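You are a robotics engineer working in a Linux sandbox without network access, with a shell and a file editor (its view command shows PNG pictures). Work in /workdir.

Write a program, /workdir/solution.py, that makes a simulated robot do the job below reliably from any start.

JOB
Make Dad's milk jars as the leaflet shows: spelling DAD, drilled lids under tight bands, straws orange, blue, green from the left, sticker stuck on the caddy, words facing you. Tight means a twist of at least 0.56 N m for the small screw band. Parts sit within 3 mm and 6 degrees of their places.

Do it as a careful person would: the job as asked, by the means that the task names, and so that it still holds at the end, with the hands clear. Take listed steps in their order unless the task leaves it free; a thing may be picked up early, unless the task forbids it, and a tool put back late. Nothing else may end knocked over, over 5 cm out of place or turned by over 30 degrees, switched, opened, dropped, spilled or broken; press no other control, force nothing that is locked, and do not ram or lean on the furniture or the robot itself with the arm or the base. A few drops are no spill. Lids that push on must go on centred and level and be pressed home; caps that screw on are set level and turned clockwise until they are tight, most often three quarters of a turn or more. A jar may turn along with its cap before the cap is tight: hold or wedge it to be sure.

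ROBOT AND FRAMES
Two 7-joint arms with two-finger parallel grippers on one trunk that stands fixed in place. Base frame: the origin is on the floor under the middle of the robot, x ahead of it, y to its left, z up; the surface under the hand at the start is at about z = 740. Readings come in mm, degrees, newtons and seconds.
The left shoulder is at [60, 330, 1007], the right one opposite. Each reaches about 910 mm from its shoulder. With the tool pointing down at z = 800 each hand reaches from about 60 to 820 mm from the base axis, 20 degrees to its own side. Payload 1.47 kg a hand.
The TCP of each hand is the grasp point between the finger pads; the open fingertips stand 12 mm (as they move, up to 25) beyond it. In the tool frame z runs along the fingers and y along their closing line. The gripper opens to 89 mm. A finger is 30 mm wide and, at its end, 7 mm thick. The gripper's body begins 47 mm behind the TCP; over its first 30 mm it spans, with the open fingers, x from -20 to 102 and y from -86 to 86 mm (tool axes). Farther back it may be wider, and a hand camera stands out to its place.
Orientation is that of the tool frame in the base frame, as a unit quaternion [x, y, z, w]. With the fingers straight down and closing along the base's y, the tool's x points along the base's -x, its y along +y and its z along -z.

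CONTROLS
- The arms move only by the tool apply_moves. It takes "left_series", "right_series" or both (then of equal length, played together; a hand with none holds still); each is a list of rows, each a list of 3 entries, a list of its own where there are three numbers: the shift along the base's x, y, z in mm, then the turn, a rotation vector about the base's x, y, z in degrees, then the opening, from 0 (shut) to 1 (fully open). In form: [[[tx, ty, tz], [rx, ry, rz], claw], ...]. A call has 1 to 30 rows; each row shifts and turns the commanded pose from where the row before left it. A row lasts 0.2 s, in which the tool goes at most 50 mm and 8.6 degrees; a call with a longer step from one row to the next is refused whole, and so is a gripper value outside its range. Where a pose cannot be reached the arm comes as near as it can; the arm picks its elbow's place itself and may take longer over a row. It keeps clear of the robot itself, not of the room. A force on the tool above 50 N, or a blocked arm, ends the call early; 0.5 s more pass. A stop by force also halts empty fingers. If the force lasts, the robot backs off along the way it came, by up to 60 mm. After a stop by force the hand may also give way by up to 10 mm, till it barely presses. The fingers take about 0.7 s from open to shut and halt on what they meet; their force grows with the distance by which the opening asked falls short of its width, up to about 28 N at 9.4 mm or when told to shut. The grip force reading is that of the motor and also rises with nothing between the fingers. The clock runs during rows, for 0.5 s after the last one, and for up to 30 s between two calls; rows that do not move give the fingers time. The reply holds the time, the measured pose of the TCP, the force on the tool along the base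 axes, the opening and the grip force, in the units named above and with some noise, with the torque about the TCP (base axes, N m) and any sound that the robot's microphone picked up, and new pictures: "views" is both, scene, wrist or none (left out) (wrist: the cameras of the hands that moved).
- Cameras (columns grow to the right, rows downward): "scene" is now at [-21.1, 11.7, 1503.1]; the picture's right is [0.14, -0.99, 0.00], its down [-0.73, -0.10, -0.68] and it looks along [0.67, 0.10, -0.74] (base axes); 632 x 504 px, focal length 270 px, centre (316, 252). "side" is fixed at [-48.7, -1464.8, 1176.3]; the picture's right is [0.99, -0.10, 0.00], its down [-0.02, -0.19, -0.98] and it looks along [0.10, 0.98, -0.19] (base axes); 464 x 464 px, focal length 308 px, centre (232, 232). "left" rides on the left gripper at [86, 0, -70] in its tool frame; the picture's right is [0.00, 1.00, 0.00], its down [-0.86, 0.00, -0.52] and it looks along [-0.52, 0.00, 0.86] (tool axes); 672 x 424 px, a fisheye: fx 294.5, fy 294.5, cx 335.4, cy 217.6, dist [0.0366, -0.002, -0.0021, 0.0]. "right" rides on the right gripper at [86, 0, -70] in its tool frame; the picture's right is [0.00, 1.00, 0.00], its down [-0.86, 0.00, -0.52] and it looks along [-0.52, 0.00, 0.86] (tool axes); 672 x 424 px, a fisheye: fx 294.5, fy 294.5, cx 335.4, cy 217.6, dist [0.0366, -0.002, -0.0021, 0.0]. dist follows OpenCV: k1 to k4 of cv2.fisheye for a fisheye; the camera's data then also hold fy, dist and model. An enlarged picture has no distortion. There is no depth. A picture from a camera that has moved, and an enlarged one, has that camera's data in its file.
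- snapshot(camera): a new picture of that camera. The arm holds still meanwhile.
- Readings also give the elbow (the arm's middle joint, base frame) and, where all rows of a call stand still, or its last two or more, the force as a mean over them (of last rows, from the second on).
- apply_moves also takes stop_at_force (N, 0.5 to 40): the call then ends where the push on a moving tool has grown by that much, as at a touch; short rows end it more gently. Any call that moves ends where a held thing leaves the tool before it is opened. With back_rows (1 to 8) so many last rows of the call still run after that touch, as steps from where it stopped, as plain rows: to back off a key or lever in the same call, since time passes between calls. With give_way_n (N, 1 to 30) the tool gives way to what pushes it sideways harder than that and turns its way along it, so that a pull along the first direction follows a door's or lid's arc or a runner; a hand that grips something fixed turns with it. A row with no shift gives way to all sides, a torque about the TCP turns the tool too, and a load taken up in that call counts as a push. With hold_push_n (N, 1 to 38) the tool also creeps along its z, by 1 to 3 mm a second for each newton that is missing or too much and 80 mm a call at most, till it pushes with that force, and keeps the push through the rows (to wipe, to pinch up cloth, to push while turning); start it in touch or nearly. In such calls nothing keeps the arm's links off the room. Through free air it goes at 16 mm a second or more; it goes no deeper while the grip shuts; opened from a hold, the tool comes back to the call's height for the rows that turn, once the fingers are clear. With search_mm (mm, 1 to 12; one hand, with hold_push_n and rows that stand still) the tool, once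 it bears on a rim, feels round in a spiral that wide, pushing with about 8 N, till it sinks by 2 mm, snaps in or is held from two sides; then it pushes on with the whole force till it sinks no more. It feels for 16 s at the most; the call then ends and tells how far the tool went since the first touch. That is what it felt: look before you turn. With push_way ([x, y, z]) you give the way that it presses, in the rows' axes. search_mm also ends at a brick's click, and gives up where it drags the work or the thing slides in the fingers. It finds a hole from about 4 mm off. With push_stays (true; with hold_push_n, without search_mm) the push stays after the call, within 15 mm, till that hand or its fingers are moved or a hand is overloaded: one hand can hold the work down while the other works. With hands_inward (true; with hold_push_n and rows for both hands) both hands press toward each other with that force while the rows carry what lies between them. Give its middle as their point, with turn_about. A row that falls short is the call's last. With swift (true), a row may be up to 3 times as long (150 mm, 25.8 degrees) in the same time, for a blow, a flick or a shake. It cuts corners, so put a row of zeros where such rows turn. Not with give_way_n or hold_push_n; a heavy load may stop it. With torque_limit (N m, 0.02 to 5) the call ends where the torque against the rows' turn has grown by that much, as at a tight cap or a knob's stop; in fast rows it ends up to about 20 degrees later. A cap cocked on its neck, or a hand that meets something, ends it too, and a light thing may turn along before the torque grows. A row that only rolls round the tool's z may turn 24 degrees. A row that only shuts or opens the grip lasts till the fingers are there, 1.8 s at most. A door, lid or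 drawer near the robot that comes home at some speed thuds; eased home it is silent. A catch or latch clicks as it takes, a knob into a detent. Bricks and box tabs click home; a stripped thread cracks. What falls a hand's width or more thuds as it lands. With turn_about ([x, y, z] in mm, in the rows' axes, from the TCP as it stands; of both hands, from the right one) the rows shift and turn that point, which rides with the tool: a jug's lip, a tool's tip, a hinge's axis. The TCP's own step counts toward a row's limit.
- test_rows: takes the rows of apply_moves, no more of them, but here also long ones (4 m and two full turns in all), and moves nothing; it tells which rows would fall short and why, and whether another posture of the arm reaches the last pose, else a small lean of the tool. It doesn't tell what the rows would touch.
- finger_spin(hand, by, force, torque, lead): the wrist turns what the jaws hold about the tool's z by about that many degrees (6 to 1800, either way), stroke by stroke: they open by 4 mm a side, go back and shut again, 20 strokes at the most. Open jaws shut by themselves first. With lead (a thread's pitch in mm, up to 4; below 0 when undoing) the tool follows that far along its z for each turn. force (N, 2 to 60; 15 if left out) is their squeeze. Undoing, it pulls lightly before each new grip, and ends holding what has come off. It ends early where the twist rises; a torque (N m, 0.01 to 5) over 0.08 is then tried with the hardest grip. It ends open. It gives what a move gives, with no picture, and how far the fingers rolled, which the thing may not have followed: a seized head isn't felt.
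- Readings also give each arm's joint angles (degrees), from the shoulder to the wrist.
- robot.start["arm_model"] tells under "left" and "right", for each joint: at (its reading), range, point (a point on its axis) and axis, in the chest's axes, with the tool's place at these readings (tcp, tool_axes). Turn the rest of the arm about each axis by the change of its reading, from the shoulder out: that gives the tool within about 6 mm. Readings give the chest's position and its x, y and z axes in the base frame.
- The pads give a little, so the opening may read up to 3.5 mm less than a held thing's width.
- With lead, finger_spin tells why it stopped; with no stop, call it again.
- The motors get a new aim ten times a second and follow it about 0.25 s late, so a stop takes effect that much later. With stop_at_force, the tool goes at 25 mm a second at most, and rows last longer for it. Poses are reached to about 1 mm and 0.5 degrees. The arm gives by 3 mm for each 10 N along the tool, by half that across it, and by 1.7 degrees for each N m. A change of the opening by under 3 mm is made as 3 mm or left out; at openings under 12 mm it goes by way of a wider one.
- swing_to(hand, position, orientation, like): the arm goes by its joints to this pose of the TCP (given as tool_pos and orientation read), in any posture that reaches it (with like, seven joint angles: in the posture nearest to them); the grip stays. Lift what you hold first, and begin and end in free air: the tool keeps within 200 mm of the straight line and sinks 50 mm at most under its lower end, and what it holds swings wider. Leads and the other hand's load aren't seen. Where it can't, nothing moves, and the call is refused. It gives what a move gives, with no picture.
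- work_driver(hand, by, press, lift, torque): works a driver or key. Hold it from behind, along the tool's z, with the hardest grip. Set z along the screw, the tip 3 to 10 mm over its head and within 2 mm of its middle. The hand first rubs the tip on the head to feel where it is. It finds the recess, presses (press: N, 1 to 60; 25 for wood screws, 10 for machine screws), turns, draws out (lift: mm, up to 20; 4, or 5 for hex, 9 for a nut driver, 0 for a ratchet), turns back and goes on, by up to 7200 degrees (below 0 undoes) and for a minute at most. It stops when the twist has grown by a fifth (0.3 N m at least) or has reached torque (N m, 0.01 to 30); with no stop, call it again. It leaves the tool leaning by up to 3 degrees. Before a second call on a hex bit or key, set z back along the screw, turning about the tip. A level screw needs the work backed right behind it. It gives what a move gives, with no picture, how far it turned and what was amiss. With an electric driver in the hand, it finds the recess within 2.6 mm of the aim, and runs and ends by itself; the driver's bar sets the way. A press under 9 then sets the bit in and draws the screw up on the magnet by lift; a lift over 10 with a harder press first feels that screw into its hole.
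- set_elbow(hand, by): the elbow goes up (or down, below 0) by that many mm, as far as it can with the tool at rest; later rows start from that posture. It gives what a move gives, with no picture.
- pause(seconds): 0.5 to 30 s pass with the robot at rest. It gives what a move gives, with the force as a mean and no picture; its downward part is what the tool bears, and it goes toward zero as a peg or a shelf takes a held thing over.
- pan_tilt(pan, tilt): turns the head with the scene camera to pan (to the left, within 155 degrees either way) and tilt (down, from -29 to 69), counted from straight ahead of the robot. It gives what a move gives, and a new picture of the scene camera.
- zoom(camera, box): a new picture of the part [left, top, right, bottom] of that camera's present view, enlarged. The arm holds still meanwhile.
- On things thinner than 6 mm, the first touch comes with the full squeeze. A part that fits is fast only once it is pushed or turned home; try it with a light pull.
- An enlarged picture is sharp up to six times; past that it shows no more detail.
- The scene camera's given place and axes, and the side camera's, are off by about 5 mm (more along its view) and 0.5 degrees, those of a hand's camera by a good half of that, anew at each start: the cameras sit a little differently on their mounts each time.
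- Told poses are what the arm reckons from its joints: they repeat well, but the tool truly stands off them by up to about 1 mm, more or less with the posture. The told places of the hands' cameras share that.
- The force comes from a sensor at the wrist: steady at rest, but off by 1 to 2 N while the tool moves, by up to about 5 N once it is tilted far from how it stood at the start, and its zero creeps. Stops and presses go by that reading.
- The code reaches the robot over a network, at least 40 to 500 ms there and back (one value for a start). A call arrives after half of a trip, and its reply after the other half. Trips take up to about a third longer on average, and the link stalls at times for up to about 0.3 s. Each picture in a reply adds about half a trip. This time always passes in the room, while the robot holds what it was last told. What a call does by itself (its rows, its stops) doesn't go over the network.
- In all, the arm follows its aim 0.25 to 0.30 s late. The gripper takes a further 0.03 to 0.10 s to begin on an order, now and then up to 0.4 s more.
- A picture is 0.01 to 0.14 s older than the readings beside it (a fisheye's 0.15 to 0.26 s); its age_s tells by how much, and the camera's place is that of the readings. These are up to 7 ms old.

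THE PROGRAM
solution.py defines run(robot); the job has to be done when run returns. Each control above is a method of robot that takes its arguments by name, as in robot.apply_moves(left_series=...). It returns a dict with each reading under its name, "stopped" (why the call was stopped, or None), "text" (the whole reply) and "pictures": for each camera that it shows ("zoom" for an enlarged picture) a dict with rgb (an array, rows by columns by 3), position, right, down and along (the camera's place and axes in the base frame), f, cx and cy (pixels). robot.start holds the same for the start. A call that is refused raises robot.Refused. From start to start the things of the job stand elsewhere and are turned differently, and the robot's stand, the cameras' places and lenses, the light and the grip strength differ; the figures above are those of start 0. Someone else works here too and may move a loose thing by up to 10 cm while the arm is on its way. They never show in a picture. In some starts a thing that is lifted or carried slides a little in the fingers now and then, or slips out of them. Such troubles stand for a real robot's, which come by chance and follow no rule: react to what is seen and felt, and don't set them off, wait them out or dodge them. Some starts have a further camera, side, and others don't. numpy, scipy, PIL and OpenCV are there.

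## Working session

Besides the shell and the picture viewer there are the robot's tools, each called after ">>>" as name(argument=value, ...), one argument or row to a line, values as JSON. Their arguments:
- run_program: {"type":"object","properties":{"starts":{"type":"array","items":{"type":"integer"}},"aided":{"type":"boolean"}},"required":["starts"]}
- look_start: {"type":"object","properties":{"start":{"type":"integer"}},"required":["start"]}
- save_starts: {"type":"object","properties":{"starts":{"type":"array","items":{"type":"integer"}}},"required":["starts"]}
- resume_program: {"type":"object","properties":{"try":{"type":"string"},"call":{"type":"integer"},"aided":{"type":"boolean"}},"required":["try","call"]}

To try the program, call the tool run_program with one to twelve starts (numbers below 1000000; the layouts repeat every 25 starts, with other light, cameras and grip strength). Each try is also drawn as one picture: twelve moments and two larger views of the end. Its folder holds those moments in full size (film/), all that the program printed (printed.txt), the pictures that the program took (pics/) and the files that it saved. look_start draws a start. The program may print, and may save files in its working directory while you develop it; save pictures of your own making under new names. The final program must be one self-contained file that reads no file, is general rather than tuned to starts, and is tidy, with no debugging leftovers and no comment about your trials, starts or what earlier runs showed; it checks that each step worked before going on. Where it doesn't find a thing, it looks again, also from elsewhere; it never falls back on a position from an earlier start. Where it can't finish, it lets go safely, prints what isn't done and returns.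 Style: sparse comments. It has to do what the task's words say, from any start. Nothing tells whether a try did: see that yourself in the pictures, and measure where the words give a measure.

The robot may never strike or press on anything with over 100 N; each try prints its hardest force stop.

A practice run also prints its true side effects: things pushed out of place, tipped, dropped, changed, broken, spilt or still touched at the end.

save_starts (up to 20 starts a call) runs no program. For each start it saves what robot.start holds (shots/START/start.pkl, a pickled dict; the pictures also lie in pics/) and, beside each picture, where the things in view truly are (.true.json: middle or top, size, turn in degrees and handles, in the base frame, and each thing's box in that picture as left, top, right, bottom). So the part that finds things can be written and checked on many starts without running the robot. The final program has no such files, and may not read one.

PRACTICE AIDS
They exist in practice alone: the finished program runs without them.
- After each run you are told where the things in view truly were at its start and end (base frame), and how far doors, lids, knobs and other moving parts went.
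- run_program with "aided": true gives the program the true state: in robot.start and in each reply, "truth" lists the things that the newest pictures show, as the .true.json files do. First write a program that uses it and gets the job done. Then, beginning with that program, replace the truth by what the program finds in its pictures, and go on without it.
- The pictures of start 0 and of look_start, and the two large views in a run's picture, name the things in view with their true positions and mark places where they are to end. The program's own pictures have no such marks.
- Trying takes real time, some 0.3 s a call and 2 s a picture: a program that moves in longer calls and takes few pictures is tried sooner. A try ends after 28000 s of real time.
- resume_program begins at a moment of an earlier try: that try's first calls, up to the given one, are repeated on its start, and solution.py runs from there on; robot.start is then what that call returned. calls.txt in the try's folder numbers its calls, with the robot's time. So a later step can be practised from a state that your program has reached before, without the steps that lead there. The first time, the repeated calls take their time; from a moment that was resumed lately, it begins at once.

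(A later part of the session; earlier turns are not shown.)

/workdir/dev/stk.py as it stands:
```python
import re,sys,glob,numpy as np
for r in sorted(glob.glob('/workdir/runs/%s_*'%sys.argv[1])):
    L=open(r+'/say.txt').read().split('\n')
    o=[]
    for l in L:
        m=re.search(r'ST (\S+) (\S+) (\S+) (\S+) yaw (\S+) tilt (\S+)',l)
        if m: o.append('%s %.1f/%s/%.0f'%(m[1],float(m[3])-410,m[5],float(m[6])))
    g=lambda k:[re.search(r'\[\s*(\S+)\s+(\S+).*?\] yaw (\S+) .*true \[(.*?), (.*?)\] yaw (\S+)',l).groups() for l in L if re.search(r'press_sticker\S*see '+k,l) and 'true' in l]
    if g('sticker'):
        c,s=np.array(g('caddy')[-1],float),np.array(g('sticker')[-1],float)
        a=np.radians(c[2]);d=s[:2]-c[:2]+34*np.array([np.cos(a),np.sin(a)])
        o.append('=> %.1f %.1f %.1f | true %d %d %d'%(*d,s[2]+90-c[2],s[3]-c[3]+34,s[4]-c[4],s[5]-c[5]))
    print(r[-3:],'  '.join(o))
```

>>> run_program(
  starts=[224,225,226,227,229,232,233,236,242,245,246,247],
  aided=true,
)

```text
start 224: the program ran to its end; ended at 1429 s after 729 calls; force stops 0; side effects: none; picture: runs/057_start224/film.png
truly, at the start (base frame, mm): oak jar caddy middle [649.0, 14.0, 757.0], turned 175.0 degrees; small mason jar middle [588.0, 327.0, 793.0], turned -91.0 degrees; small drilled lid middle [654.0, -185.0, 759.0], turned -96.0 degrees; striped straw middle [753.0, 304.0, 825.0], turned -91.0 degrees; small mason jar middle [601.0, 234.0, 793.0], turned -91.0 degrees; small drilled lid middle [644.0, -276.0, 759.0], turned -96.0 degrees; striped straw middle [756.0, 424.0, 825.0], turned -91.0 degrees; small mason jar middle [548.0, 441.0, 793.0], turned -62.0 degrees; small drilled lid middle [635.0, -368.0, 759.0], turned -96.0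 degrees; striped straw middle [754.0, 364.0, 825.0], turned -91.0 degrees; speech bubble sticker middle [556.0, -251.0, 786.0], turned -96.0 degrees; small screw band middle [740.0, -194.0, 753.0], turned -96.0 degrees; small screw band middle [721.0, -377.0, 753.0], turned -96.0 degrees; small screw band middle [731.0, -285.0, 753.0], turned -96.0 degrees; lid tray middle [639.0, -279.0, 763.0], turned -96.0 degrees
truly, at the end (base frame, mm): oak jar caddy middle [427.0, -7.0, 757.0], turned -90.0 degrees; small mason jar middle [453.0, 67.0, 799.0], turned -90.0 degrees; small drilled lid middle [454.0, -81.0, 847.0], turned -97.0 degrees; striped straw middle [454.0, 66.0, 832.0], turned -125.0 degrees; small mason jar middle [453.0, -7.0, 799.0], turned -90.0 degrees; small drilled lid middle [453.0, -7.0, 847.0], turned -99.0 degrees; striped straw middle [453.0, -7.0, 832.0], turned -118.0 degrees; small mason jar middle [453.0, -81.0, 799.0], turned -90.0 degrees; small drilled lid middle [453.0, 66.0, 847.0], turned -109.0 degrees; striped straw middle [454.0, -81.0, 832.0], turned -125.0 degrees; speech bubble sticker middle [394.0, -8.0, 774.0], turned -91.0 degrees; small screw band middle [453.0, -81.0, 843.0], turned -105.0 degrees; small screw band middle [453.0, 67.0, 843.0], turned -102.0 degrees; small screw band middle [453.0, -7.0, 843.0], turned -103.0 degrees
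jar 2: the jar has slipped

start 225: the program ran to its end; ended at 1439 s after 694 calls; force stops 0; side effects: none; picture: runs/057_start225/film.png
truly, at the start (base frame, mm): oak jar caddy middle [604.0, 34.0, 757.0], turned -88.0 degrees; small mason jar middle [590.0, 322.0, 793.0], turned -89.0 degrees; small drilled lid middle [659.0, -177.0, 759.0], turned -90.0 degrees; striped straw middle [756.0, 306.0, 825.0], turned -89.0 degrees; small mason jar middle [607.0, 229.0, 793.0], turned -89.0 degrees; small drilled lid middle [658.0, -269.0, 759.0], turned -90.0 degrees; striped straw middle [753.0, 426.0, 825.0], turned -89.0 degrees; small mason jar middle [551.0, 434.0, 793.0], turned 120.0 degrees; small drilled lid middle [658.0, -361.0, 759.0], turned -90.0 degrees; striped straw middle [754.0, 366.0, 825.0], turned -89.0 degrees; speech bubble sticker middle [568.0, -252.0, 786.0], turned -90.0 degrees; small screw band middle [746.0, -177.0, 753.0], turned -90.0 degrees; small screw band middle [745.0, -361.0, 753.0], turned -90.0 degrees; small screw band middle [745.0, -269.0, 753.0], turned -90.0 degrees; lid tray middle [653.0, -272.0, 763.0], turned -90.0 degrees; jar tray middle [650.0, 323.0, 760.0], turned -89.0 degrees
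truly, at the end (base frame, mm): oak jar caddy middle [428.0, -6.0, 757.0], turned -90.0 degrees; small mason jar middle [454.0, 68.0, 799.0], turned -91.0 degrees; small drilled lid middle [452.0, -80.0, 847.0], turned -113.0 degrees; striped straw middle [454.0, 68.0, 832.0], turned -123.0 degrees; small mason jar middle [453.0, -6.0, 799.0], turned -90.0 degrees; small drilled lid middle [453.0, -6.0, 847.0], turned -91.0 degrees; striped straw middle [453.0, -6.0, 832.0], turned -121.0 degrees; small mason jar middle [452.0, -80.0, 799.0], turned -91.0 degrees; small drilled lid middle [454.0, 69.0, 847.0], turned -92.0 degrees; striped straw middle [452.0, -81.0, 832.0], turned -108.0 degrees; speech bubble sticker middle [393.0, -6.0, 774.0], turned -91.0 degrees; small screw band middle [453.0, -80.0, 843.0], turned -99.0 degrees; small screw band middle [454.0, 68.0, 843.0], turned -97.0 degrees; small screw band middle [453.0, -6.0, 843.0], turned -97.0 degrees
jar 3: the jar has slipped

start 226: the program ran to its end; ended at 1248 s after 794 calls; force stops 0; side effects: none; picture: runs/057_start226/film.png
truly, at the start (base frame, mm): oak jar caddy middle [609.0, -6.0, 757.0], turned 13.0 degrees; small mason jar middle [584.0, 297.0, 793.0], turned -91.0 degrees; small drilled lid middle [660.0, -185.0, 759.0], turned -90.0 degrees; striped straw middle [749.0, 274.0, 825.0], turned -91.0 degrees; small mason jar middle [598.0, 204.0, 793.0], turned -91.0 degrees; small drilled lid middle [660.0, -277.0, 759.0], turned -90.0 degrees; striped straw middle [751.0, 394.0, 825.0], turned -91.0 degrees; small mason jar middle [550.0, 382.0, 793.0], turned 22.0 degrees; small drilled lid middle [660.0, -369.0, 759.0], turned -90.0 degrees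; striped straw middle [750.0, 334.0, 825.0], turned -91.0 degrees; speech bubble sticker middle [570.0, -260.0, 786.0], turned -90.0 degrees; small screw band middle [747.0, -185.0, 753.0], turned -90.0 degrees; small screw band middle [747.0, -369.0, 753.0], turned -90.0 degrees; small screw band middle [747.0, -277.0, 753.0], turned -90.0 degrees; lid tray middle [655.0, -280.0, 763.0], turned -90.0 degrees
truly, at the end (base frame, mm): oak jar caddy middle [423.0, -7.0, 757.0], turned -92.0 degrees; small mason jar middle [446.0, -83.0, 799.0], turned -92.0 degrees; small drilled lid middle [446.0, -83.0, 847.0], turned -93.0 degrees; striped straw middle [450.0, 67.0, 832.0], turned -125.0 degrees; small mason jar middle [448.0, -8.0, 799.0], turned -92.0 degrees; small drilled lid middle [451.0, 66.0, 847.0], turned -89.0 degrees; striped straw middle [448.0, -8.0, 832.0], turned -125.0 degrees; small mason jar middle [451.0, 66.0, 799.0], turned -91.0 degrees; small drilled lid middle [448.0, -8.0, 847.0], turned -93.0 degrees; striped straw middle [445.0, -83.0, 832.0], turned -125.0 degrees; speech bubble sticker middle [392.0, -7.0, 774.0], turned -93.0 degrees; small screw band middle [448.0, -8.0, 843.0], turned -100.0 degrees; small screw band middle [446.0, -83.0, 843.0], turned -99.0 degrees; small screw band middle [451.0, 66.0, 843.0], turned -99.0 degrees

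start 227: the program ran to its end; ended at 683 s after 482 calls; force stops 0; side effects: spilled 92 ml or g; something was spilt; picture: runs/057_start227/film.png
truly, at the start (base frame, mm): oak jar caddy middle [538.0, 27.0, 757.0], turned -147.0 degrees; small mason jar middle [587.0, 326.0, 793.0], turned -87.0 degrees; small drilled lid middle [651.0, -172.0, 759.0], turned -91.0 degrees; striped straw middle [753.0, 315.0, 825.0], turned -87.0 degrees; small mason jar middle [606.0, 234.0, 793.0], turned -87.0 degrees; small drilled lid middle [648.0, -264.0, 759.0], turned -91.0 degrees; striped straw middle [746.0, 435.0, 825.0], turned -87.0 degrees; small mason jar middle [607.0, 413.0, 793.0], turned -85.0 degrees; small drilled lid middle [646.0, -356.0, 759.0], turned -91.0 degrees; striped straw middle [749.0, 375.0, 825.0], turned -87.0 degrees; speech bubble sticker middle [558.0, -246.0, 786.0], turned -91.0 degrees; small screw band middle [738.0, -174.0, 753.0], turned -91.0 degrees; small screw band middle [733.0, -358.0, 753.0], turned -91.0 degrees; small screw band middle [735.0, -266.0, 753.0], turned -91.0 degrees; lid tray middle [643.0, -267.0, 763.0], turned -91.0 degrees; jar tray middle [647.0, 330.0, 760.0], turned -87.0 degrees
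truly, at the end (base frame, mm): oak jar caddy middle [427.0, -6.0, 757.0], turned -90.0 degrees; small mason jar middle [453.0, -80.0, 799.0], turned -90.0 degrees; small drilled lid middle [651.0, -172.0, 759.0], turned -91.0 degrees; striped straw middle [753.0, 315.0, 825.0], turned -87.0 degrees; small mason jar middle [453.0, -5.0, 799.0], turned -90.0 degrees; small drilled lid middle [648.0, -264.0, 759.0], turned -91.0 degrees; striped straw middle [746.0, 435.0, 825.0], turned -87.0 degrees; small mason jar middle [413.0, 406.0, 767.0], turned -88.0 degrees; small drilled lid middle [646.0, -356.0, 759.0], turned -91.0 degrees; striped straw middle [750.0, 375.0, 825.0], turned -87.0 degrees; speech bubble sticker middle [395.0, -6.0, 774.0], turned -90.0 degrees; small screw band middle [738.0, -174.0, 753.0], turned -91.0 degrees; small screw band middle [733.0, -358.0, 753.0], turned -91.0 degrees; small screw band middle [735.0, -266.0, 753.0], turned -91.0 degrees
jar 2: the jar has slipped
jar 3: the jar has slipped
jar 3: no jar was found
jar 3: no jar was found
jar 3: no jar was found
jar 3: no jar was found
jar 3: no jar was found
jar 3: no jar was found

start 229: the program ran to its end; ended at 1229 s after 684 calls; force stops 0; side effects: none; picture: runs/057_start229/film.png
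truly, at the start (base frame, mm): oak jar caddy middle [674.0, 55.0, 757.0], turned -11.0 degrees; small mason jar middle [597.0, 317.0, 793.0], turned -90.0 degrees; small drilled lid middle [660.0, -185.0, 759.0], turned -90.0 degrees; striped straw middle [762.0, 298.0, 825.0], turned -90.0 degrees; small mason jar middle [612.0, 224.0, 793.0], turned -90.0 degrees; small drilled lid middle [660.0, -277.0, 759.0], turned -90.0 degrees; striped straw middle [761.0, 418.0, 825.0], turned -90.0 degrees; small mason jar middle [563.0, 406.0, 793.0], turned -134.0 degrees; small drilled lid middle [660.0, -369.0, 759.0], turned -90.0 degrees; striped straw middle [762.0, 358.0, 825.0], turned -90.0 degrees; speech bubble sticker middle [570.0, -261.0, 786.0], turned -90.0 degrees; small screw band middle [747.0, -185.0, 753.0], turned -90.0 degrees; small screw band middle [747.0, -369.0, 753.0], turned -90.0 degrees; small screw band middle [747.0, -277.0, 753.0], turned -90.0 degrees
truly, at the end (base frame, mm): oak jar caddy middle [426.0, -8.0, 757.0], turned -91.0 degrees; small mason jar middle [451.0, -83.0, 799.0], turned -90.0 degrees; small drilled lid middle [451.0, -83.0, 847.0], turned -91.0 degrees; striped straw middle [452.0, 66.0, 832.0], turned -123.0 degrees; small mason jar middle [451.0, -8.0, 799.0], turned -91.0 degrees; small drilled lid middle [451.0, -8.0, 847.0], turned -91.0 degrees; striped straw middle [451.0, -8.0, 832.0], turned -124.0 degrees; small mason jar middle [452.0, 66.0, 799.0], turned -90.0 degrees; small drilled lid middle [453.0, 66.0, 847.0], turned -91.0 degrees; striped straw middle [451.0, -82.0, 832.0], turned -123.0 degrees; speech bubble sticker middle [392.0, -6.0, 774.0], turned -92.0 degrees; small screw band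 middle [451.0, -83.0, 843.0], turned -99.0 degrees; small screw band middle [453.0, 66.0, 843.0], turned -104.0 degrees; small screw band middle [451.0, -8.0, 843.0], turned -109.0 degrees

start 232: the program ran to its end; ended at 1113 s after 751 calls; force stops 0; side effects: none; picture: runs/057_start232/film.png
truly, at the start (base frame, mm): oak jar caddy middle [528.0, 10.0, 757.0], turned 29.0 degrees; small mason jar middle [591.0, 309.0, 793.0], turned -92.0 degrees; small drilled lid middle [660.0, -185.0, 759.0], turned -90.0 degrees; striped straw middle [755.0, 283.0, 825.0], turned -92.0 degrees; small mason jar middle [602.0, 216.0, 793.0], turned -92.0 degrees; small drilled lid middle [660.0, -277.0, 759.0], turned -90.0 degrees; striped straw middle [760.0, 402.0, 825.0], turned -92.0 degrees; small mason jar middle [547.0, 407.0, 793.0], turned 123.0 degrees; small drilled lid middle [660.0, -369.0, 759.0], turned -90.0 degrees; striped straw middle [757.0, 342.0, 825.0], turned -92.0 degrees; speech bubble sticker middle [570.0, -260.0, 786.0], turned -90.0 degrees; small screw band middle [747.0, -185.0, 753.0], turned -90.0 degrees; small screw band middle [747.0, -369.0, 753.0], turned -90.0 degrees; small screw band middle [747.0, -277.0, 753.0], turned -90.0 degrees; jar tray middle [651.0, 307.0, 760.0], turned -92.0 degrees
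truly, at the end (base frame, mm): oak jar caddy middle [427.0, -5.0, 757.0], turned -91.0 degrees; small mason jar middle [454.0, 68.0, 799.0], turned -91.0 degrees; small drilled lid middle [454.0, 69.0, 847.0], turned -90.0 degrees; striped straw middle [454.0, 69.0, 832.0], turned -126.0 degrees; small mason jar middle [453.0, -6.0, 799.0], turned -91.0 degrees; small drilled lid middle [453.0, -79.0, 847.0], turned -90.0 degrees; striped straw middle [453.0, -8.0, 832.0], turned -126.0 degrees; small mason jar middle [453.0, -79.0, 799.0], turned -90.0 degrees; small drilled lid middle [453.0, -7.0, 847.0], turned -91.0 degrees; striped straw middle [454.0, -79.0, 832.0], turned -127.0 degrees; speech bubble sticker middle [392.0, -5.0, 774.0], turned -92.0 degrees; small screw band middle [454.0, 68.0, 843.0], turned -97.0 degrees; small screw band middle [453.0, -79.0, 843.0], turned -99.0 degrees; small screw band middle [453.0, -6.0, 843.0], turned -99.0 degrees
turning the caddy to the front: the caddy is not where it was

start 233: the program ran to its end; ended at 1080 s after 698 calls; force stops 0; side effects: none; picture: runs/057_start233/film.png
truly, at the start (base frame, mm): oak jar caddy middle [614.0, 29.0, 757.0], turned 169.0 degrees; small mason jar middle [584.0, 311.0, 793.0], turned -86.0 degrees; small drilled lid middle [659.0, -189.0, 759.0], turned -92.0 degrees; striped straw middle [750.0, 302.0, 825.0], turned -86.0 degrees; small mason jar middle [605.0, 219.0, 793.0], turned -86.0 degrees; small drilled lid middle [656.0, -281.0, 759.0], turned -92.0 degrees; striped straw middle [743.0, 421.0, 825.0], turned -86.0 degrees; small mason jar middle [588.0, 404.0, 793.0], turned -86.0 degrees; small drilled lid middle [654.0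, -373.0, 759.0], turned -92.0 degrees; striped straw middle [746.0, 362.0, 825.0], turned -86.0 degrees; speech bubble sticker middle [566.0, -262.0, 786.0], turned -92.0 degrees; small screw band middle [746.0, -191.0, 753.0], turned -92.0 degrees; small screw band middle [741.0, -375.0, 753.0], turned -92.0 degrees; small screw band middle [743.0, -283.0, 753.0], turned -92.0 degrees; lid tray middle [651.0, -284.0, 763.0], turned -92.0 degrees; jar tray middle [644.0, 315.0, 760.0], turned -86.0 degrees
truly, at the end (base frame, mm): oak jar caddy middle [427.0, -7.0, 757.0], turned -90.0 degrees; small mason jar middle [453.0, -82.0, 799.0], turned -90.0 degrees; small drilled lid middle [453.0, -82.0, 847.0], turned -93.0 degrees; striped straw middle [454.0, 66.0, 832.0], turned -121.0 degrees; small mason jar middle [453.0, -8.0, 799.0], turned -90.0 degrees; small drilled lid middle [454.0, -8.0, 847.0], turned -92.0 degrees; striped straw middle [453.0, -9.0, 832.0], turned -121.0 degrees; small mason jar middle [454.0, 66.0, 799.0], turned -90.0 degrees; small drilled lid middle [454.0, 66.0, 847.0], turned -92.0 degrees; striped straw middle [453.0, -83.0, 832.0], turned -120.0 degrees; speech bubble sticker middle [393.0, -6.0, 774.0], turned -92.0 degrees; small screw band middle [453.0, -82.0, 843.0], turned -98.0 degrees; small screw band middle [454.0, 66.0, 843.0], turned -101.0 degrees; small screw band middle [453.0, -8.0, 843.0], turned -99.0 degrees
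turning the caddy to the front: the caddy has moved

start 236: the program ran to its end; ended at 1283 s after 782 calls; force stops 0; side effects: none; picture: runs/057_start236/film.png
truly, at the start (base frame, mm): oak jar caddy middle [559.0, 34.0, 757.0], turned -169.0 degrees; small mason jar middle [595.0, 320.0, 793.0], turned -90.0 degrees; small drilled lid middle [662.0, -179.0, 759.0], turned -90.0 degrees; striped straw middle [760.0, 300.0, 825.0], turned -90.0 degrees; small mason jar middle [610.0, 227.0, 793.0], turned -90.0 degrees; small drilled lid middle [662.0, -271.0, 759.0], turned -90.0 degrees; striped straw middle [760.0, 420.0, 825.0], turned -90.0 degrees; small mason jar middle [572.0, 497.0, 787.0], turned -1.0 degrees; small drilled lid middle [661.0, -363.0, 759.0], turned -90.0 degrees; striped straw middle [760.0, 360.0, 825.0], turned -90.0 degrees; speech bubble sticker middle [571.0, -254.0, 786.0], turned -90.0 degrees; small screw band middle [749.0, -179.0, 753.0], turned -90.0 degrees; small screw band middle [748.0, -363.0, 753.0], turned -90.0 degrees; small screw band middle [749.0, -271.0, 753.0], turned -90.0 degrees; jar tray middle [655.0, 320.0, 760.0], turned -90.0 degrees
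truly, at the end (base frame, mm): oak jar caddy middle [428.0, -5.0, 757.0], turned -90.0 degrees; small mason jar middle [454.0, 69.0, 799.0], turned -90.0 degrees; small drilled lid middle [453.0, -79.0, 847.0], turned -91.0 degrees; striped straw middle [454.0, 69.0, 832.0], turned -123.0 degrees; small mason jar middle [453.0, -4.0, 799.0], turned -90.0 degrees; small drilled lid middle [453.0, -4.0, 847.0], turned -92.0 degrees; striped straw middle [453.0, -4.0, 832.0], turned -123.0 degrees; small mason jar middle [452.0, -79.0, 799.0], turned -90.0 degrees; small drilled lid middle [454.0, 69.0, 847.0], turned -90.0 degrees; striped straw middle [452.0, -79.0, 832.0], turned -123.0 degrees; speech bubble sticker middle [394.0, -5.0, 774.0], turned -91.0 degrees; small screw band middle [452.0, -79.0, 843.0], turned -99.0 degrees; small screw band middle [454.0, 69.0, 843.0], turned -96.0 degrees; small screw band middle [453.0, -4.0, 843.0], turned -96.0 degrees
band 3: the band is not in the hand

start 242: the program ran to its end; ended at 1157 s after 684 calls; force stops 0; side effects: none; picture: runs/057_start242/film.png
truly, at the start (base frame, mm): oak jar caddy middle [617.0, 48.0, 757.0], turned 178.0 degrees; small mason jar middle [583.0, 317.0, 793.0], turned -84.0 degrees; small drilled lid middle [660.0, -185.0, 759.0], turned -90.0 degrees; striped straw middle [749.0, 315.0, 825.0], turned -84.0 degrees; small mason jar middle [608.0, 227.0, 793.0], turned -84.0 degrees; small drilled lid middle [660.0, -277.0, 759.0], turned -90.0 degrees; striped straw middle [736.0, 435.0, 825.0], turned -84.0 degrees; small mason jar middle [545.0, 418.0, 793.0], turned 103.0 degrees; small drilled lid middle [660.0, -369.0, 759.0], turned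 -90.0 degrees; striped straw middle [743.0, 375.0, 825.0], turned -84.0 degrees; speech bubble sticker middle [570.0, -261.0, 786.0], turned -90.0 degrees; small screw band middle [747.0, -185.0, 753.0], turned -90.0 degrees; small screw band middle [747.0, -369.0, 753.0], turned -90.0 degrees; small screw band middle [747.0, -277.0, 753.0], turned -90.0 degrees; jar tray middle [642.0, 324.0, 760.0], turned -84.0 degrees; lid tray middle [655.0, -280.0, 763.0], turned -90.0 degrees
truly, at the end (base frame, mm): oak jar caddy middle [428.0, -3.0, 757.0], turned -90.0 degrees; small mason jar middle [454.0, 71.0, 799.0], turned -89.0 degrees; small drilled lid middle [454.0, -3.0, 847.0], turned -93.0 degrees; striped straw middle [454.0, 72.0, 832.0], turned -119.0 degrees; small mason jar middle [454.0, -3.0, 799.0], turned -90.0 degrees; small drilled lid middle [454.0, 71.0, 847.0], turned -88.0 degrees; striped straw middle [454.0, -3.0, 832.0], turned -119.0 degrees; small mason jar middle [454.0, -78.0, 799.0], turned -90.0 degrees; small drilled lid middle [454.0, -78.0, 847.0], turned -92.0 degrees; striped straw middle [455.0, -77.0, 832.0], turned -119.0 degrees; speech bubble sticker middle [395.0, -4.0, 774.0], turned -91.0 degrees; small screw band middle [454.0, -3.0, 843.0], turned -97.0 degrees; small screw band middle [454.0, 71.0, 843.0], turned -95.0 degrees; small screw band middle [454.0, -78.0, 843.0], turned -99.0 degrees

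start 245: the program ran to its end; ended at 1030 s after 707 calls; force stops 0; side effects: none; picture: runs/057_start245/film.png
truly, at the start (base frame, mm): oak jar caddy middle [549.0, 56.0, 757.0], turned 24.0 degrees; small mason jar middle [581.0, 349.0, 793.0], turned -92.0 degrees; small drilled lid middle [660.0, -135.0, 759.0], turned -90.0 degrees; striped straw middle [746.0, 325.0, 825.0], turned -92.0 degrees; small mason jar middle [594.0, 256.0, 793.0], turned -92.0 degrees; small drilled lid middle [660.0, -227.0, 759.0], turned -90.0 degrees; striped straw middle [749.0, 445.0, 825.0], turned -92.0 degrees; small mason jar middle [594.0, 442.0, 793.0], turned -92.0 degrees; small drilled lid middle [660.0, -319.0, 759.0], turned -90.0 degrees; striped straw middle [748.0, 385.0, 825.0], turned -92.0 degrees; speech bubble sticker middle [570.0, -211.0, 786.0], turned -90.0 degrees; small screw band middle [747.0, -135.0, 753.0], turned -90.0 degrees; small screw band middle [747.0, -319.0, 753.0], turned -90.0 degrees; small screw band middle [747.0, -227.0, 753.0], turned -90.0 degrees
truly, at the end (base frame, mm): oak jar caddy middle [426.0, -8.0, 757.0], turned -91.0 degrees; small mason jar middle [449.0, -83.0, 799.0], turned -92.0 degrees; small drilled lid middle [451.0, -8.0, 847.0], turned -91.0 degrees; striped straw middle [453.0, 66.0, 832.0], turned -126.0 degrees; small mason jar middle [451.0, -8.0, 799.0], turned -92.0 degrees; small drilled lid middle [452.0, 66.0, 847.0], turned -92.0 degrees; striped straw middle [451.0, -9.0, 832.0], turned -125.0 degrees; small mason jar middle [452.0, 66.0, 799.0], turned -91.0 degrees; small drilled lid middle [449.0, -83.0, 847.0], turned -92.0 degrees; striped straw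 middle [449.0, -82.0, 832.0], turned -115.0 degrees; speech bubble sticker middle [391.0, -7.0, 774.0], turned -92.0 degrees; small screw band middle [449.0, -83.0, 843.0], turned -97.0 degrees; small screw band middle [453.0, 66.0, 843.0], turned -100.0 degrees; small screw band middle [451.0, -8.0, 843.0], turned -98.0 degrees

start 246: the program ran to its end; ended at 1292 s after 679 calls; force stops 0; side effects: none; picture: runs/057_start246/film.png
truly, at the start (base frame, mm): oak jar caddy middle [535.0, 43.0, 757.0], turned -169.0 degrees; small mason jar middle [582.0, 314.0, 793.0], turned -89.0 degrees; small drilled lid middle [660.0, -185.0, 759.0], turned -90.0 degrees; striped straw middle [747.0, 298.0, 825.0], turned -89.0 degrees; small mason jar middle [599.0, 221.0, 793.0], turned -89.0 degrees; small drilled lid middle [660.0, -277.0, 759.0], turned -90.0 degrees; striped straw middle [744.0, 418.0, 825.0], turned -89.0 degrees; small mason jar middle [589.0, 407.0, 793.0], turned -89.0 degrees; small drilled lid middle [660.0, -369.0, 759.0], turned -90.0 degrees; striped straw middle [746.0, 358.0, 825.0], turned -89.0 degrees; speech bubble sticker middle [570.0, -261.0, 786.0], turned -90.0 degrees; small screw band middle [747.0, -185.0, 753.0], turned -90.0 degrees; small screw band middle [747.0, -369.0, 753.0], turned -90.0 degrees; small screw band middle [747.0, -277.0, 753.0], turned -90.0 degrees; lid tray middle [655.0, -280.0, 763.0], turned -90.0 degrees; jar tray middle [642.0, 315.0, 760.0], turned -89.0 degrees
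truly, at the end (base frame, mm): oak jar caddy middle [427.0, -6.0, 757.0], turned -90.0 degrees; small mason jar middle [452.0, -81.0, 799.0], turned -91.0 degrees; small drilled lid middle [453.0, 69.0, 847.0], turned -89.0 degrees; striped straw middle [454.0, 69.0, 832.0], turned -122.0 degrees; small mason jar middle [453.0, -6.0, 799.0], turned -90.0 degrees; small drilled lid middle [453.0, -6.0, 847.0], turned -94.0 degrees; striped straw middle [454.0, -6.0, 832.0], turned -121.0 degrees; small mason jar middle [453.0, 69.0, 799.0], turned -90.0 degrees; small drilled lid middle [452.0, -80.0, 847.0], turned -94.0 degrees; striped straw middle [453.0, -81.0, 832.0], turned -121.0 degrees; speech bubble sticker middle [393.0, -7.0, 774.0], turned -90.0 degrees; small screw band middle [453.0, 69.0, 843.0], turned -97.0 degrees; small screw band middle [452.0, -81.0, 843.0], turned -96.0 degrees; small screw band middle [453.0, -6.0, 843.0], turned -97.0 degrees
turning the caddy to the front: the caddy has moved

start 247: the program ran to its end; ended at 1230 s after 668 calls; force stops 0; side effects: none; picture: runs/057_start247/film.png
truly, at the start (base frame, mm): oak jar caddy middle [658.0, 38.0, 757.0], turned 162.0 degrees; small mason jar middle [595.0, 320.0, 793.0], turned -90.0 degrees; small drilled lid middle [660.0, -185.0, 759.0], turned -90.0 degrees; striped straw middle [760.0, 300.0, 825.0], turned -90.0 degrees; small mason jar middle [610.0, 227.0, 793.0], turned -90.0 degrees; small drilled lid middle [660.0, -277.0, 759.0], turned -90.0 degrees; striped straw middle [760.0, 420.0, 825.0], turned -90.0 degrees; small mason jar middle [586.0, 432.0, 793.0], turned -124.0 degrees; small drilled lid middle [660.0, -369.0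, 759.0], turned -90.0 degrees; striped straw middle [760.0, 360.0, 825.0], turned -90.0 degrees; speech bubble sticker middle [570.0, -260.0, 786.0], turned -90.0 degrees; small screw band middle [747.0, -185.0, 753.0], turned -90.0 degrees; small screw band middle [747.0, -369.0, 753.0], turned -90.0 degrees; small screw band middle [747.0, -277.0, 753.0], turned -90.0 degrees; lid tray middle [655.0, -280.0, 763.0], turned -90.0 degrees; jar tray middle [655.0, 320.0, 760.0], turned -90.0 degrees
truly, at the end (base frame, mm): oak jar caddy middle [428.0, -4.0, 757.0], turned -90.0 degrees; small mason jar middle [454.0, 70.0, 799.0], turned -91.0 degrees; small drilled lid middle [454.0, -4.0, 847.0], turned -91.0 degrees; striped straw middle [453.0, 70.0, 832.0], turned -124.0 degrees; small mason jar middle [454.0, -4.0, 799.0], turned -90.0 degrees; small drilled lid middle [454.0, 70.0, 847.0], turned -90.0 degrees; striped straw middle [454.0, -5.0, 832.0], turned -124.0 degrees; small mason jar middle [454.0, -78.0, 799.0], turned -90.0 degrees; small drilled lid middle [454.0, -78.0, 847.0], turned -91.0 degrees; striped straw middle [454.0, -79.0, 832.0], turned -114.0 degrees; speech bubble sticker middle [393.0, -4.0, 774.0], turned -91.0 degrees; small screw band middle [454.0, 70.0, 843.0], turned -97.0 degrees; small screw band middle [454.0, -78.0, 843.0], turned -98.0 degrees; small screw band middle [454.0, -4.0, 843.0], turned -97.0 degrees
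```

```bash
cd /workdir; for s in 224 225 227; do echo "== $s"; grep -B7 -A4 'has slipped' runs/057_start$s/say.txt | cut -c1-215; done; python3 dev/stk.py 057
```

```text
== 224
#199 694s place_jar.jar_at.look_down.see jar 0.70 [455.37 -81.5  811.76] yaw 0.0 tilt 0.0 true [454.0, -80.0] yaw -90 tilt 0 z [752.0, 847.0]
#199 694s ===== jar 2 time 375.1
#204 705s place_jar.next_jar.examine_jar jar 0.64 [587.84 326.24 805.91] yaw 0.0 tilt 0.0 true [588.0, 327.0] yaw -91 tilt 0 z [746.0, 841.0]
#204 706s place_jar.next_jar.examine_jar read_label 0.70 D yaw 178.0
#208 721s place_jar.look_down.see jar 0.67 [589.55 325.92 805.7 ] yaw 0.0 tilt 0.0 true [588.0, 327.0] yaw -91 tilt 0 z [746.0, 841.0]
#211 726s place_jar.confirm.see jar 0.59 [590.15 325.5  805.36] yaw 0.0 tilt 0.0 true [588.0, 327.0] yaw -91 tilt 0 z [746.0, 841.0]
#212 731s    place_jar left [589.8, 325.6, 815.6] F [0.1, 0.3, -0.2] T [-0.05, 0.03, -0.02] gap 68.8 
#216 753s TROUBLE place_jar.carry.weigh the jar has slipped
#219 762s    let_go.set_down left [589.4, 325.7, 836.8] F [-0.1, 0.7, 1.1] T [-0.05, 0.01, 0.01] gap 51.1 stopped in row 3 (left hand): the force on the tool changed by as much
#228 782s survey caddy 0.67(424,-8) 0.49(356,-8) 0.47(807,400) 0.47(717,50) 0.46(885,-237) 0.46(714,-20)
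#233 792s place_jar.next_jar.visit_caddy.measure_caddy.see caddy 0.77 [427.06  -6.5  773.95] yaw -0.1 tilt 0.0 true [428.0, -6.0] yaw -90 tilt 0 z [740.0, 774.0]
#236 799s place_jar.next_jar.visit_caddy.measure_caddy.see caddy 0.76 [427.25  -6.68 773.83] yaw -0.2 tilt 0.0 true [428.0, -6.0] yaw -90 tilt 0 z [740.0, 774.0]
== 225
#242 870s ===== jar 3 time 495.6
#247 881s place_jar.next_jar.examine_jar jar 0.64 [606.   229.29 805.81] yaw 0.0 tilt 0.0 true [607.0, 229.0] yaw -89 tilt 0 z [746.0, 841.0]
#247 882s place_jar.next_jar.examine_jar read_label 0.71 A yaw -179.3
#250 889s place_jar.look_down.see jar 0.70 [607.4  229.39 806.23] yaw 0.0 tilt 0.0 true [607.0, 229.0] yaw -89 tilt 0 z [746.0, 841.0]
#255 896s place_jar.confirm.see jar 0.43 [607.23 229.57 805.68] yaw 0.0 tilt 0.0 true [607.0, 229.0] yaw -89 tilt 0 z [746.0, 841.0]
#256 900s    place_jar left [607.7, 229.6, 816.0] F [-0.6, 0.0, 0.2] T [0.02, -0.06, 0.02] gap 68.9 
#261 924s    place_jar.carry left [572.2, 229.4, 833.9] F [-0.4, -0.1, 0.0] T [0.03, -0.04, 0.02] gap 55.2 stopped in row 5 (left hand): the force on the tool changed by as much
#262 934s TROUBLE place_jar.carry.weigh the jar has slipped
#265 944s    let_go.set_down left [572.2, 229.2, 835.0] F [-0.2, 0.1, 1.0] T [0.01, -0.08, 0.0] gap 52.8 stopped in row 4 (left hand): the force on the tool changed by as much
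#272 958s survey caddy 0.70(418,-14) 0.55(350,-14) 0.49(829,384) 0.48(702,41) 0.47(702,-11) 0.46(674,328)
#277 968s place_jar.next_jar.visit_caddy.measure_caddy.see caddy 0.71 [427.14  -5.44 773.87] yaw -0.3 tilt 0.0 true [428.0, -5.0] yaw -90 tilt 0 z [740.0, 774.0]
#280 972s place_jar.next_jar.visit_caddy.measure_caddy.see caddy 0.69 [427.28  -5.65 774.13] yaw -0.2 tilt 0.0 true [428.0, -5.0] yaw -90 tilt 0 z [740.0, 774.0]
== 227
#189 570s ===== jar 2 time 279.5
#196 578s place_jar.next_jar.examine_jar jar 0.68 [606.17 235.46 807.45] yaw 0.0 tilt 0.0 true [606.0, 234.0] yaw -87 tilt 0 z [746.0, 841.0]
#196 580s place_jar.next_jar.examine_jar read_label 0.67 A yaw -177.9
#199 586s place_jar.look_down.see jar 0.71 [607.29 235.68 807.98] yaw 0.0 tilt 0.0 true [606.0, 234.0] yaw -87 tilt 0 z [746.0, 841.0]
#202 590s place_jar.confirm.see jar 0.45 [607.25 235.87 807.02] yaw 0.0 tilt 0.0 true [606.0, 234.0] yaw -87 tilt 0 z [746.0, 841.0]
#203 594s    place_jar left [606.9, 236.0, 815.3] F [0.5, -0.2, 0.2] T [0.05, 0.07, 0.01] gap 68.8 
#208 618s    place_jar.carry left [554.8, 236.1, 834.9] F [-0.3, -0.5, 0.4] T [0.03, 0.03, 0.01] gap 55.6 stopped in row 6 (left hand): the force on the tool changed by as much
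#209 623s TROUBLE place_jar.carry.weigh the jar has slipped
#212 629s    let_go.set_down left [555.0, 236.2, 835.7] F [-0.7, -0.1, 0.6] T [0.02, 0.02, -0.01] gap 52.7 stopped in row 4 (left hand): the force on the tool changed by as much
#219 642s survey caddy 0.64(430,-2) 0.52(796,401) 0.49(711,5) 0.47(714,65) 0.47(362,-8) 0.47(550,335)
#224 653s place_jar.next_jar.visit_caddy.measure_caddy.see caddy 0.76 [427.89  -5.1  775.23] yaw 0.3 tilt 0.0 true [427.0, -6.0] yaw -90 tilt 0 z [740.0, 774.0]
#227 657s place_jar.next_jar.visit_caddy.measure_caddy.see caddy 0.76 [428.03  -5.18 775.1 ] yaw 0.3 tilt 0.0 true [427.0, -6.0] yaw -90 tilt 0 z [740.0, 774.0]
--
#282 812s survey jar 0.63(603,416) 0.59(461,-79) 0.58(461,-3)
#286 819s place_jar.next_jar.examine_jar jar 0.71 [606.75 413.3  807.54] yaw 0.0 tilt 0.0 true [607.0, 413.0] yaw -85 tilt 0 z [746.0, 841.0]
#286 820s place_jar.next_jar.examine_jar read_label 0.69 D yaw -175.4
#290 833s place_jar.look_down.see jar 0.71 [608.09 413.37 807.42] yaw 0.0 tilt 0.0 true [607.0, 413.0] yaw -85 tilt 0 z [746.0, 841.0]
#293 837s place_jar.confirm.see jar 0.70 [608.43 412.96 807.28] yaw 0.0 tilt 0.0 true [607.0, 413.0] yaw -85 tilt 0 z [746.0, 841.0]
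#294 841s    place_jar left [608.2, 413.4, 815.8] F [0.2, -0.2, 0.3] T [0.04, 0.01, 0.01] gap 68.8 
#299 865s    place_jar.carry left [478.2, 413.4, 834.6] F [-0.7, 0.2, 0.1] T [0.03, 0.01, -0.01] gap 55.6 stopped in row 10 (left hand): the force on the tool changed by as muc
#300 873s TROUBLE place_jar.carry.weigh the jar has slipped
#303 880s    let_go.set_down left [478.3, 413.4, 834.8] F [0.5, 0.0, 0.1] T [0.02, -0.08, -0.01] gap 54.4 stopped in row 3 (left hand): the force on the tool changed by as much
#310 978s survey caddy 0.61(430,-2) 0.49(796,401) 0.48(711,5) 0.48(542,287) 0.47(714,65) 0.47(422,-266)
#315 992s place_jar.next_jar.visit_caddy.measure_caddy.see caddy 0.70 [428.    -5.07 775.79] yaw 0.4 tilt 0.0 true [427.0, -6.0] yaw -90 tilt 0 z [740.0, 774.0]
#318 997s place_jar.next_jar.visit_caddy.measure_caddy.see caddy 0.67 [428.17  -5.11 775.95] yaw 0.4 tilt 0.0 true [427.0, -6.0] yaw -90 tilt 0 z [740.0, 774.0]
224 => 1.4 -0.6 -0.8 | true 1 -1 -1
225 => -0.4 0.2 -0.3 | true -1 0 0
226 => 4.2 -0.4 -0.7 | true 3 -1 -1
227 => 2.2 0.6 -0.4 | true 2 0 0
229 => 0.6 1.6 -1.0 | true 0 1 -1
232 => -0.3 -0.6 -1.3 | true -1 -1 -2
233 => 0.5 1.0 -1.5 | true 0 1 -2
236 => 1.0 0.2 -0.6 | true 0 0 -1
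242 => 1.4 -0.4 -0.8 | true 1 -1 -1
245 => 0.1 -0.4 -0.3 | true -1 -1 -1
246 => 1.2 -0.8 0.4 | true 1 -1 0
247 => -0.4 0.1 -0.6 | true -1 0 -1
```

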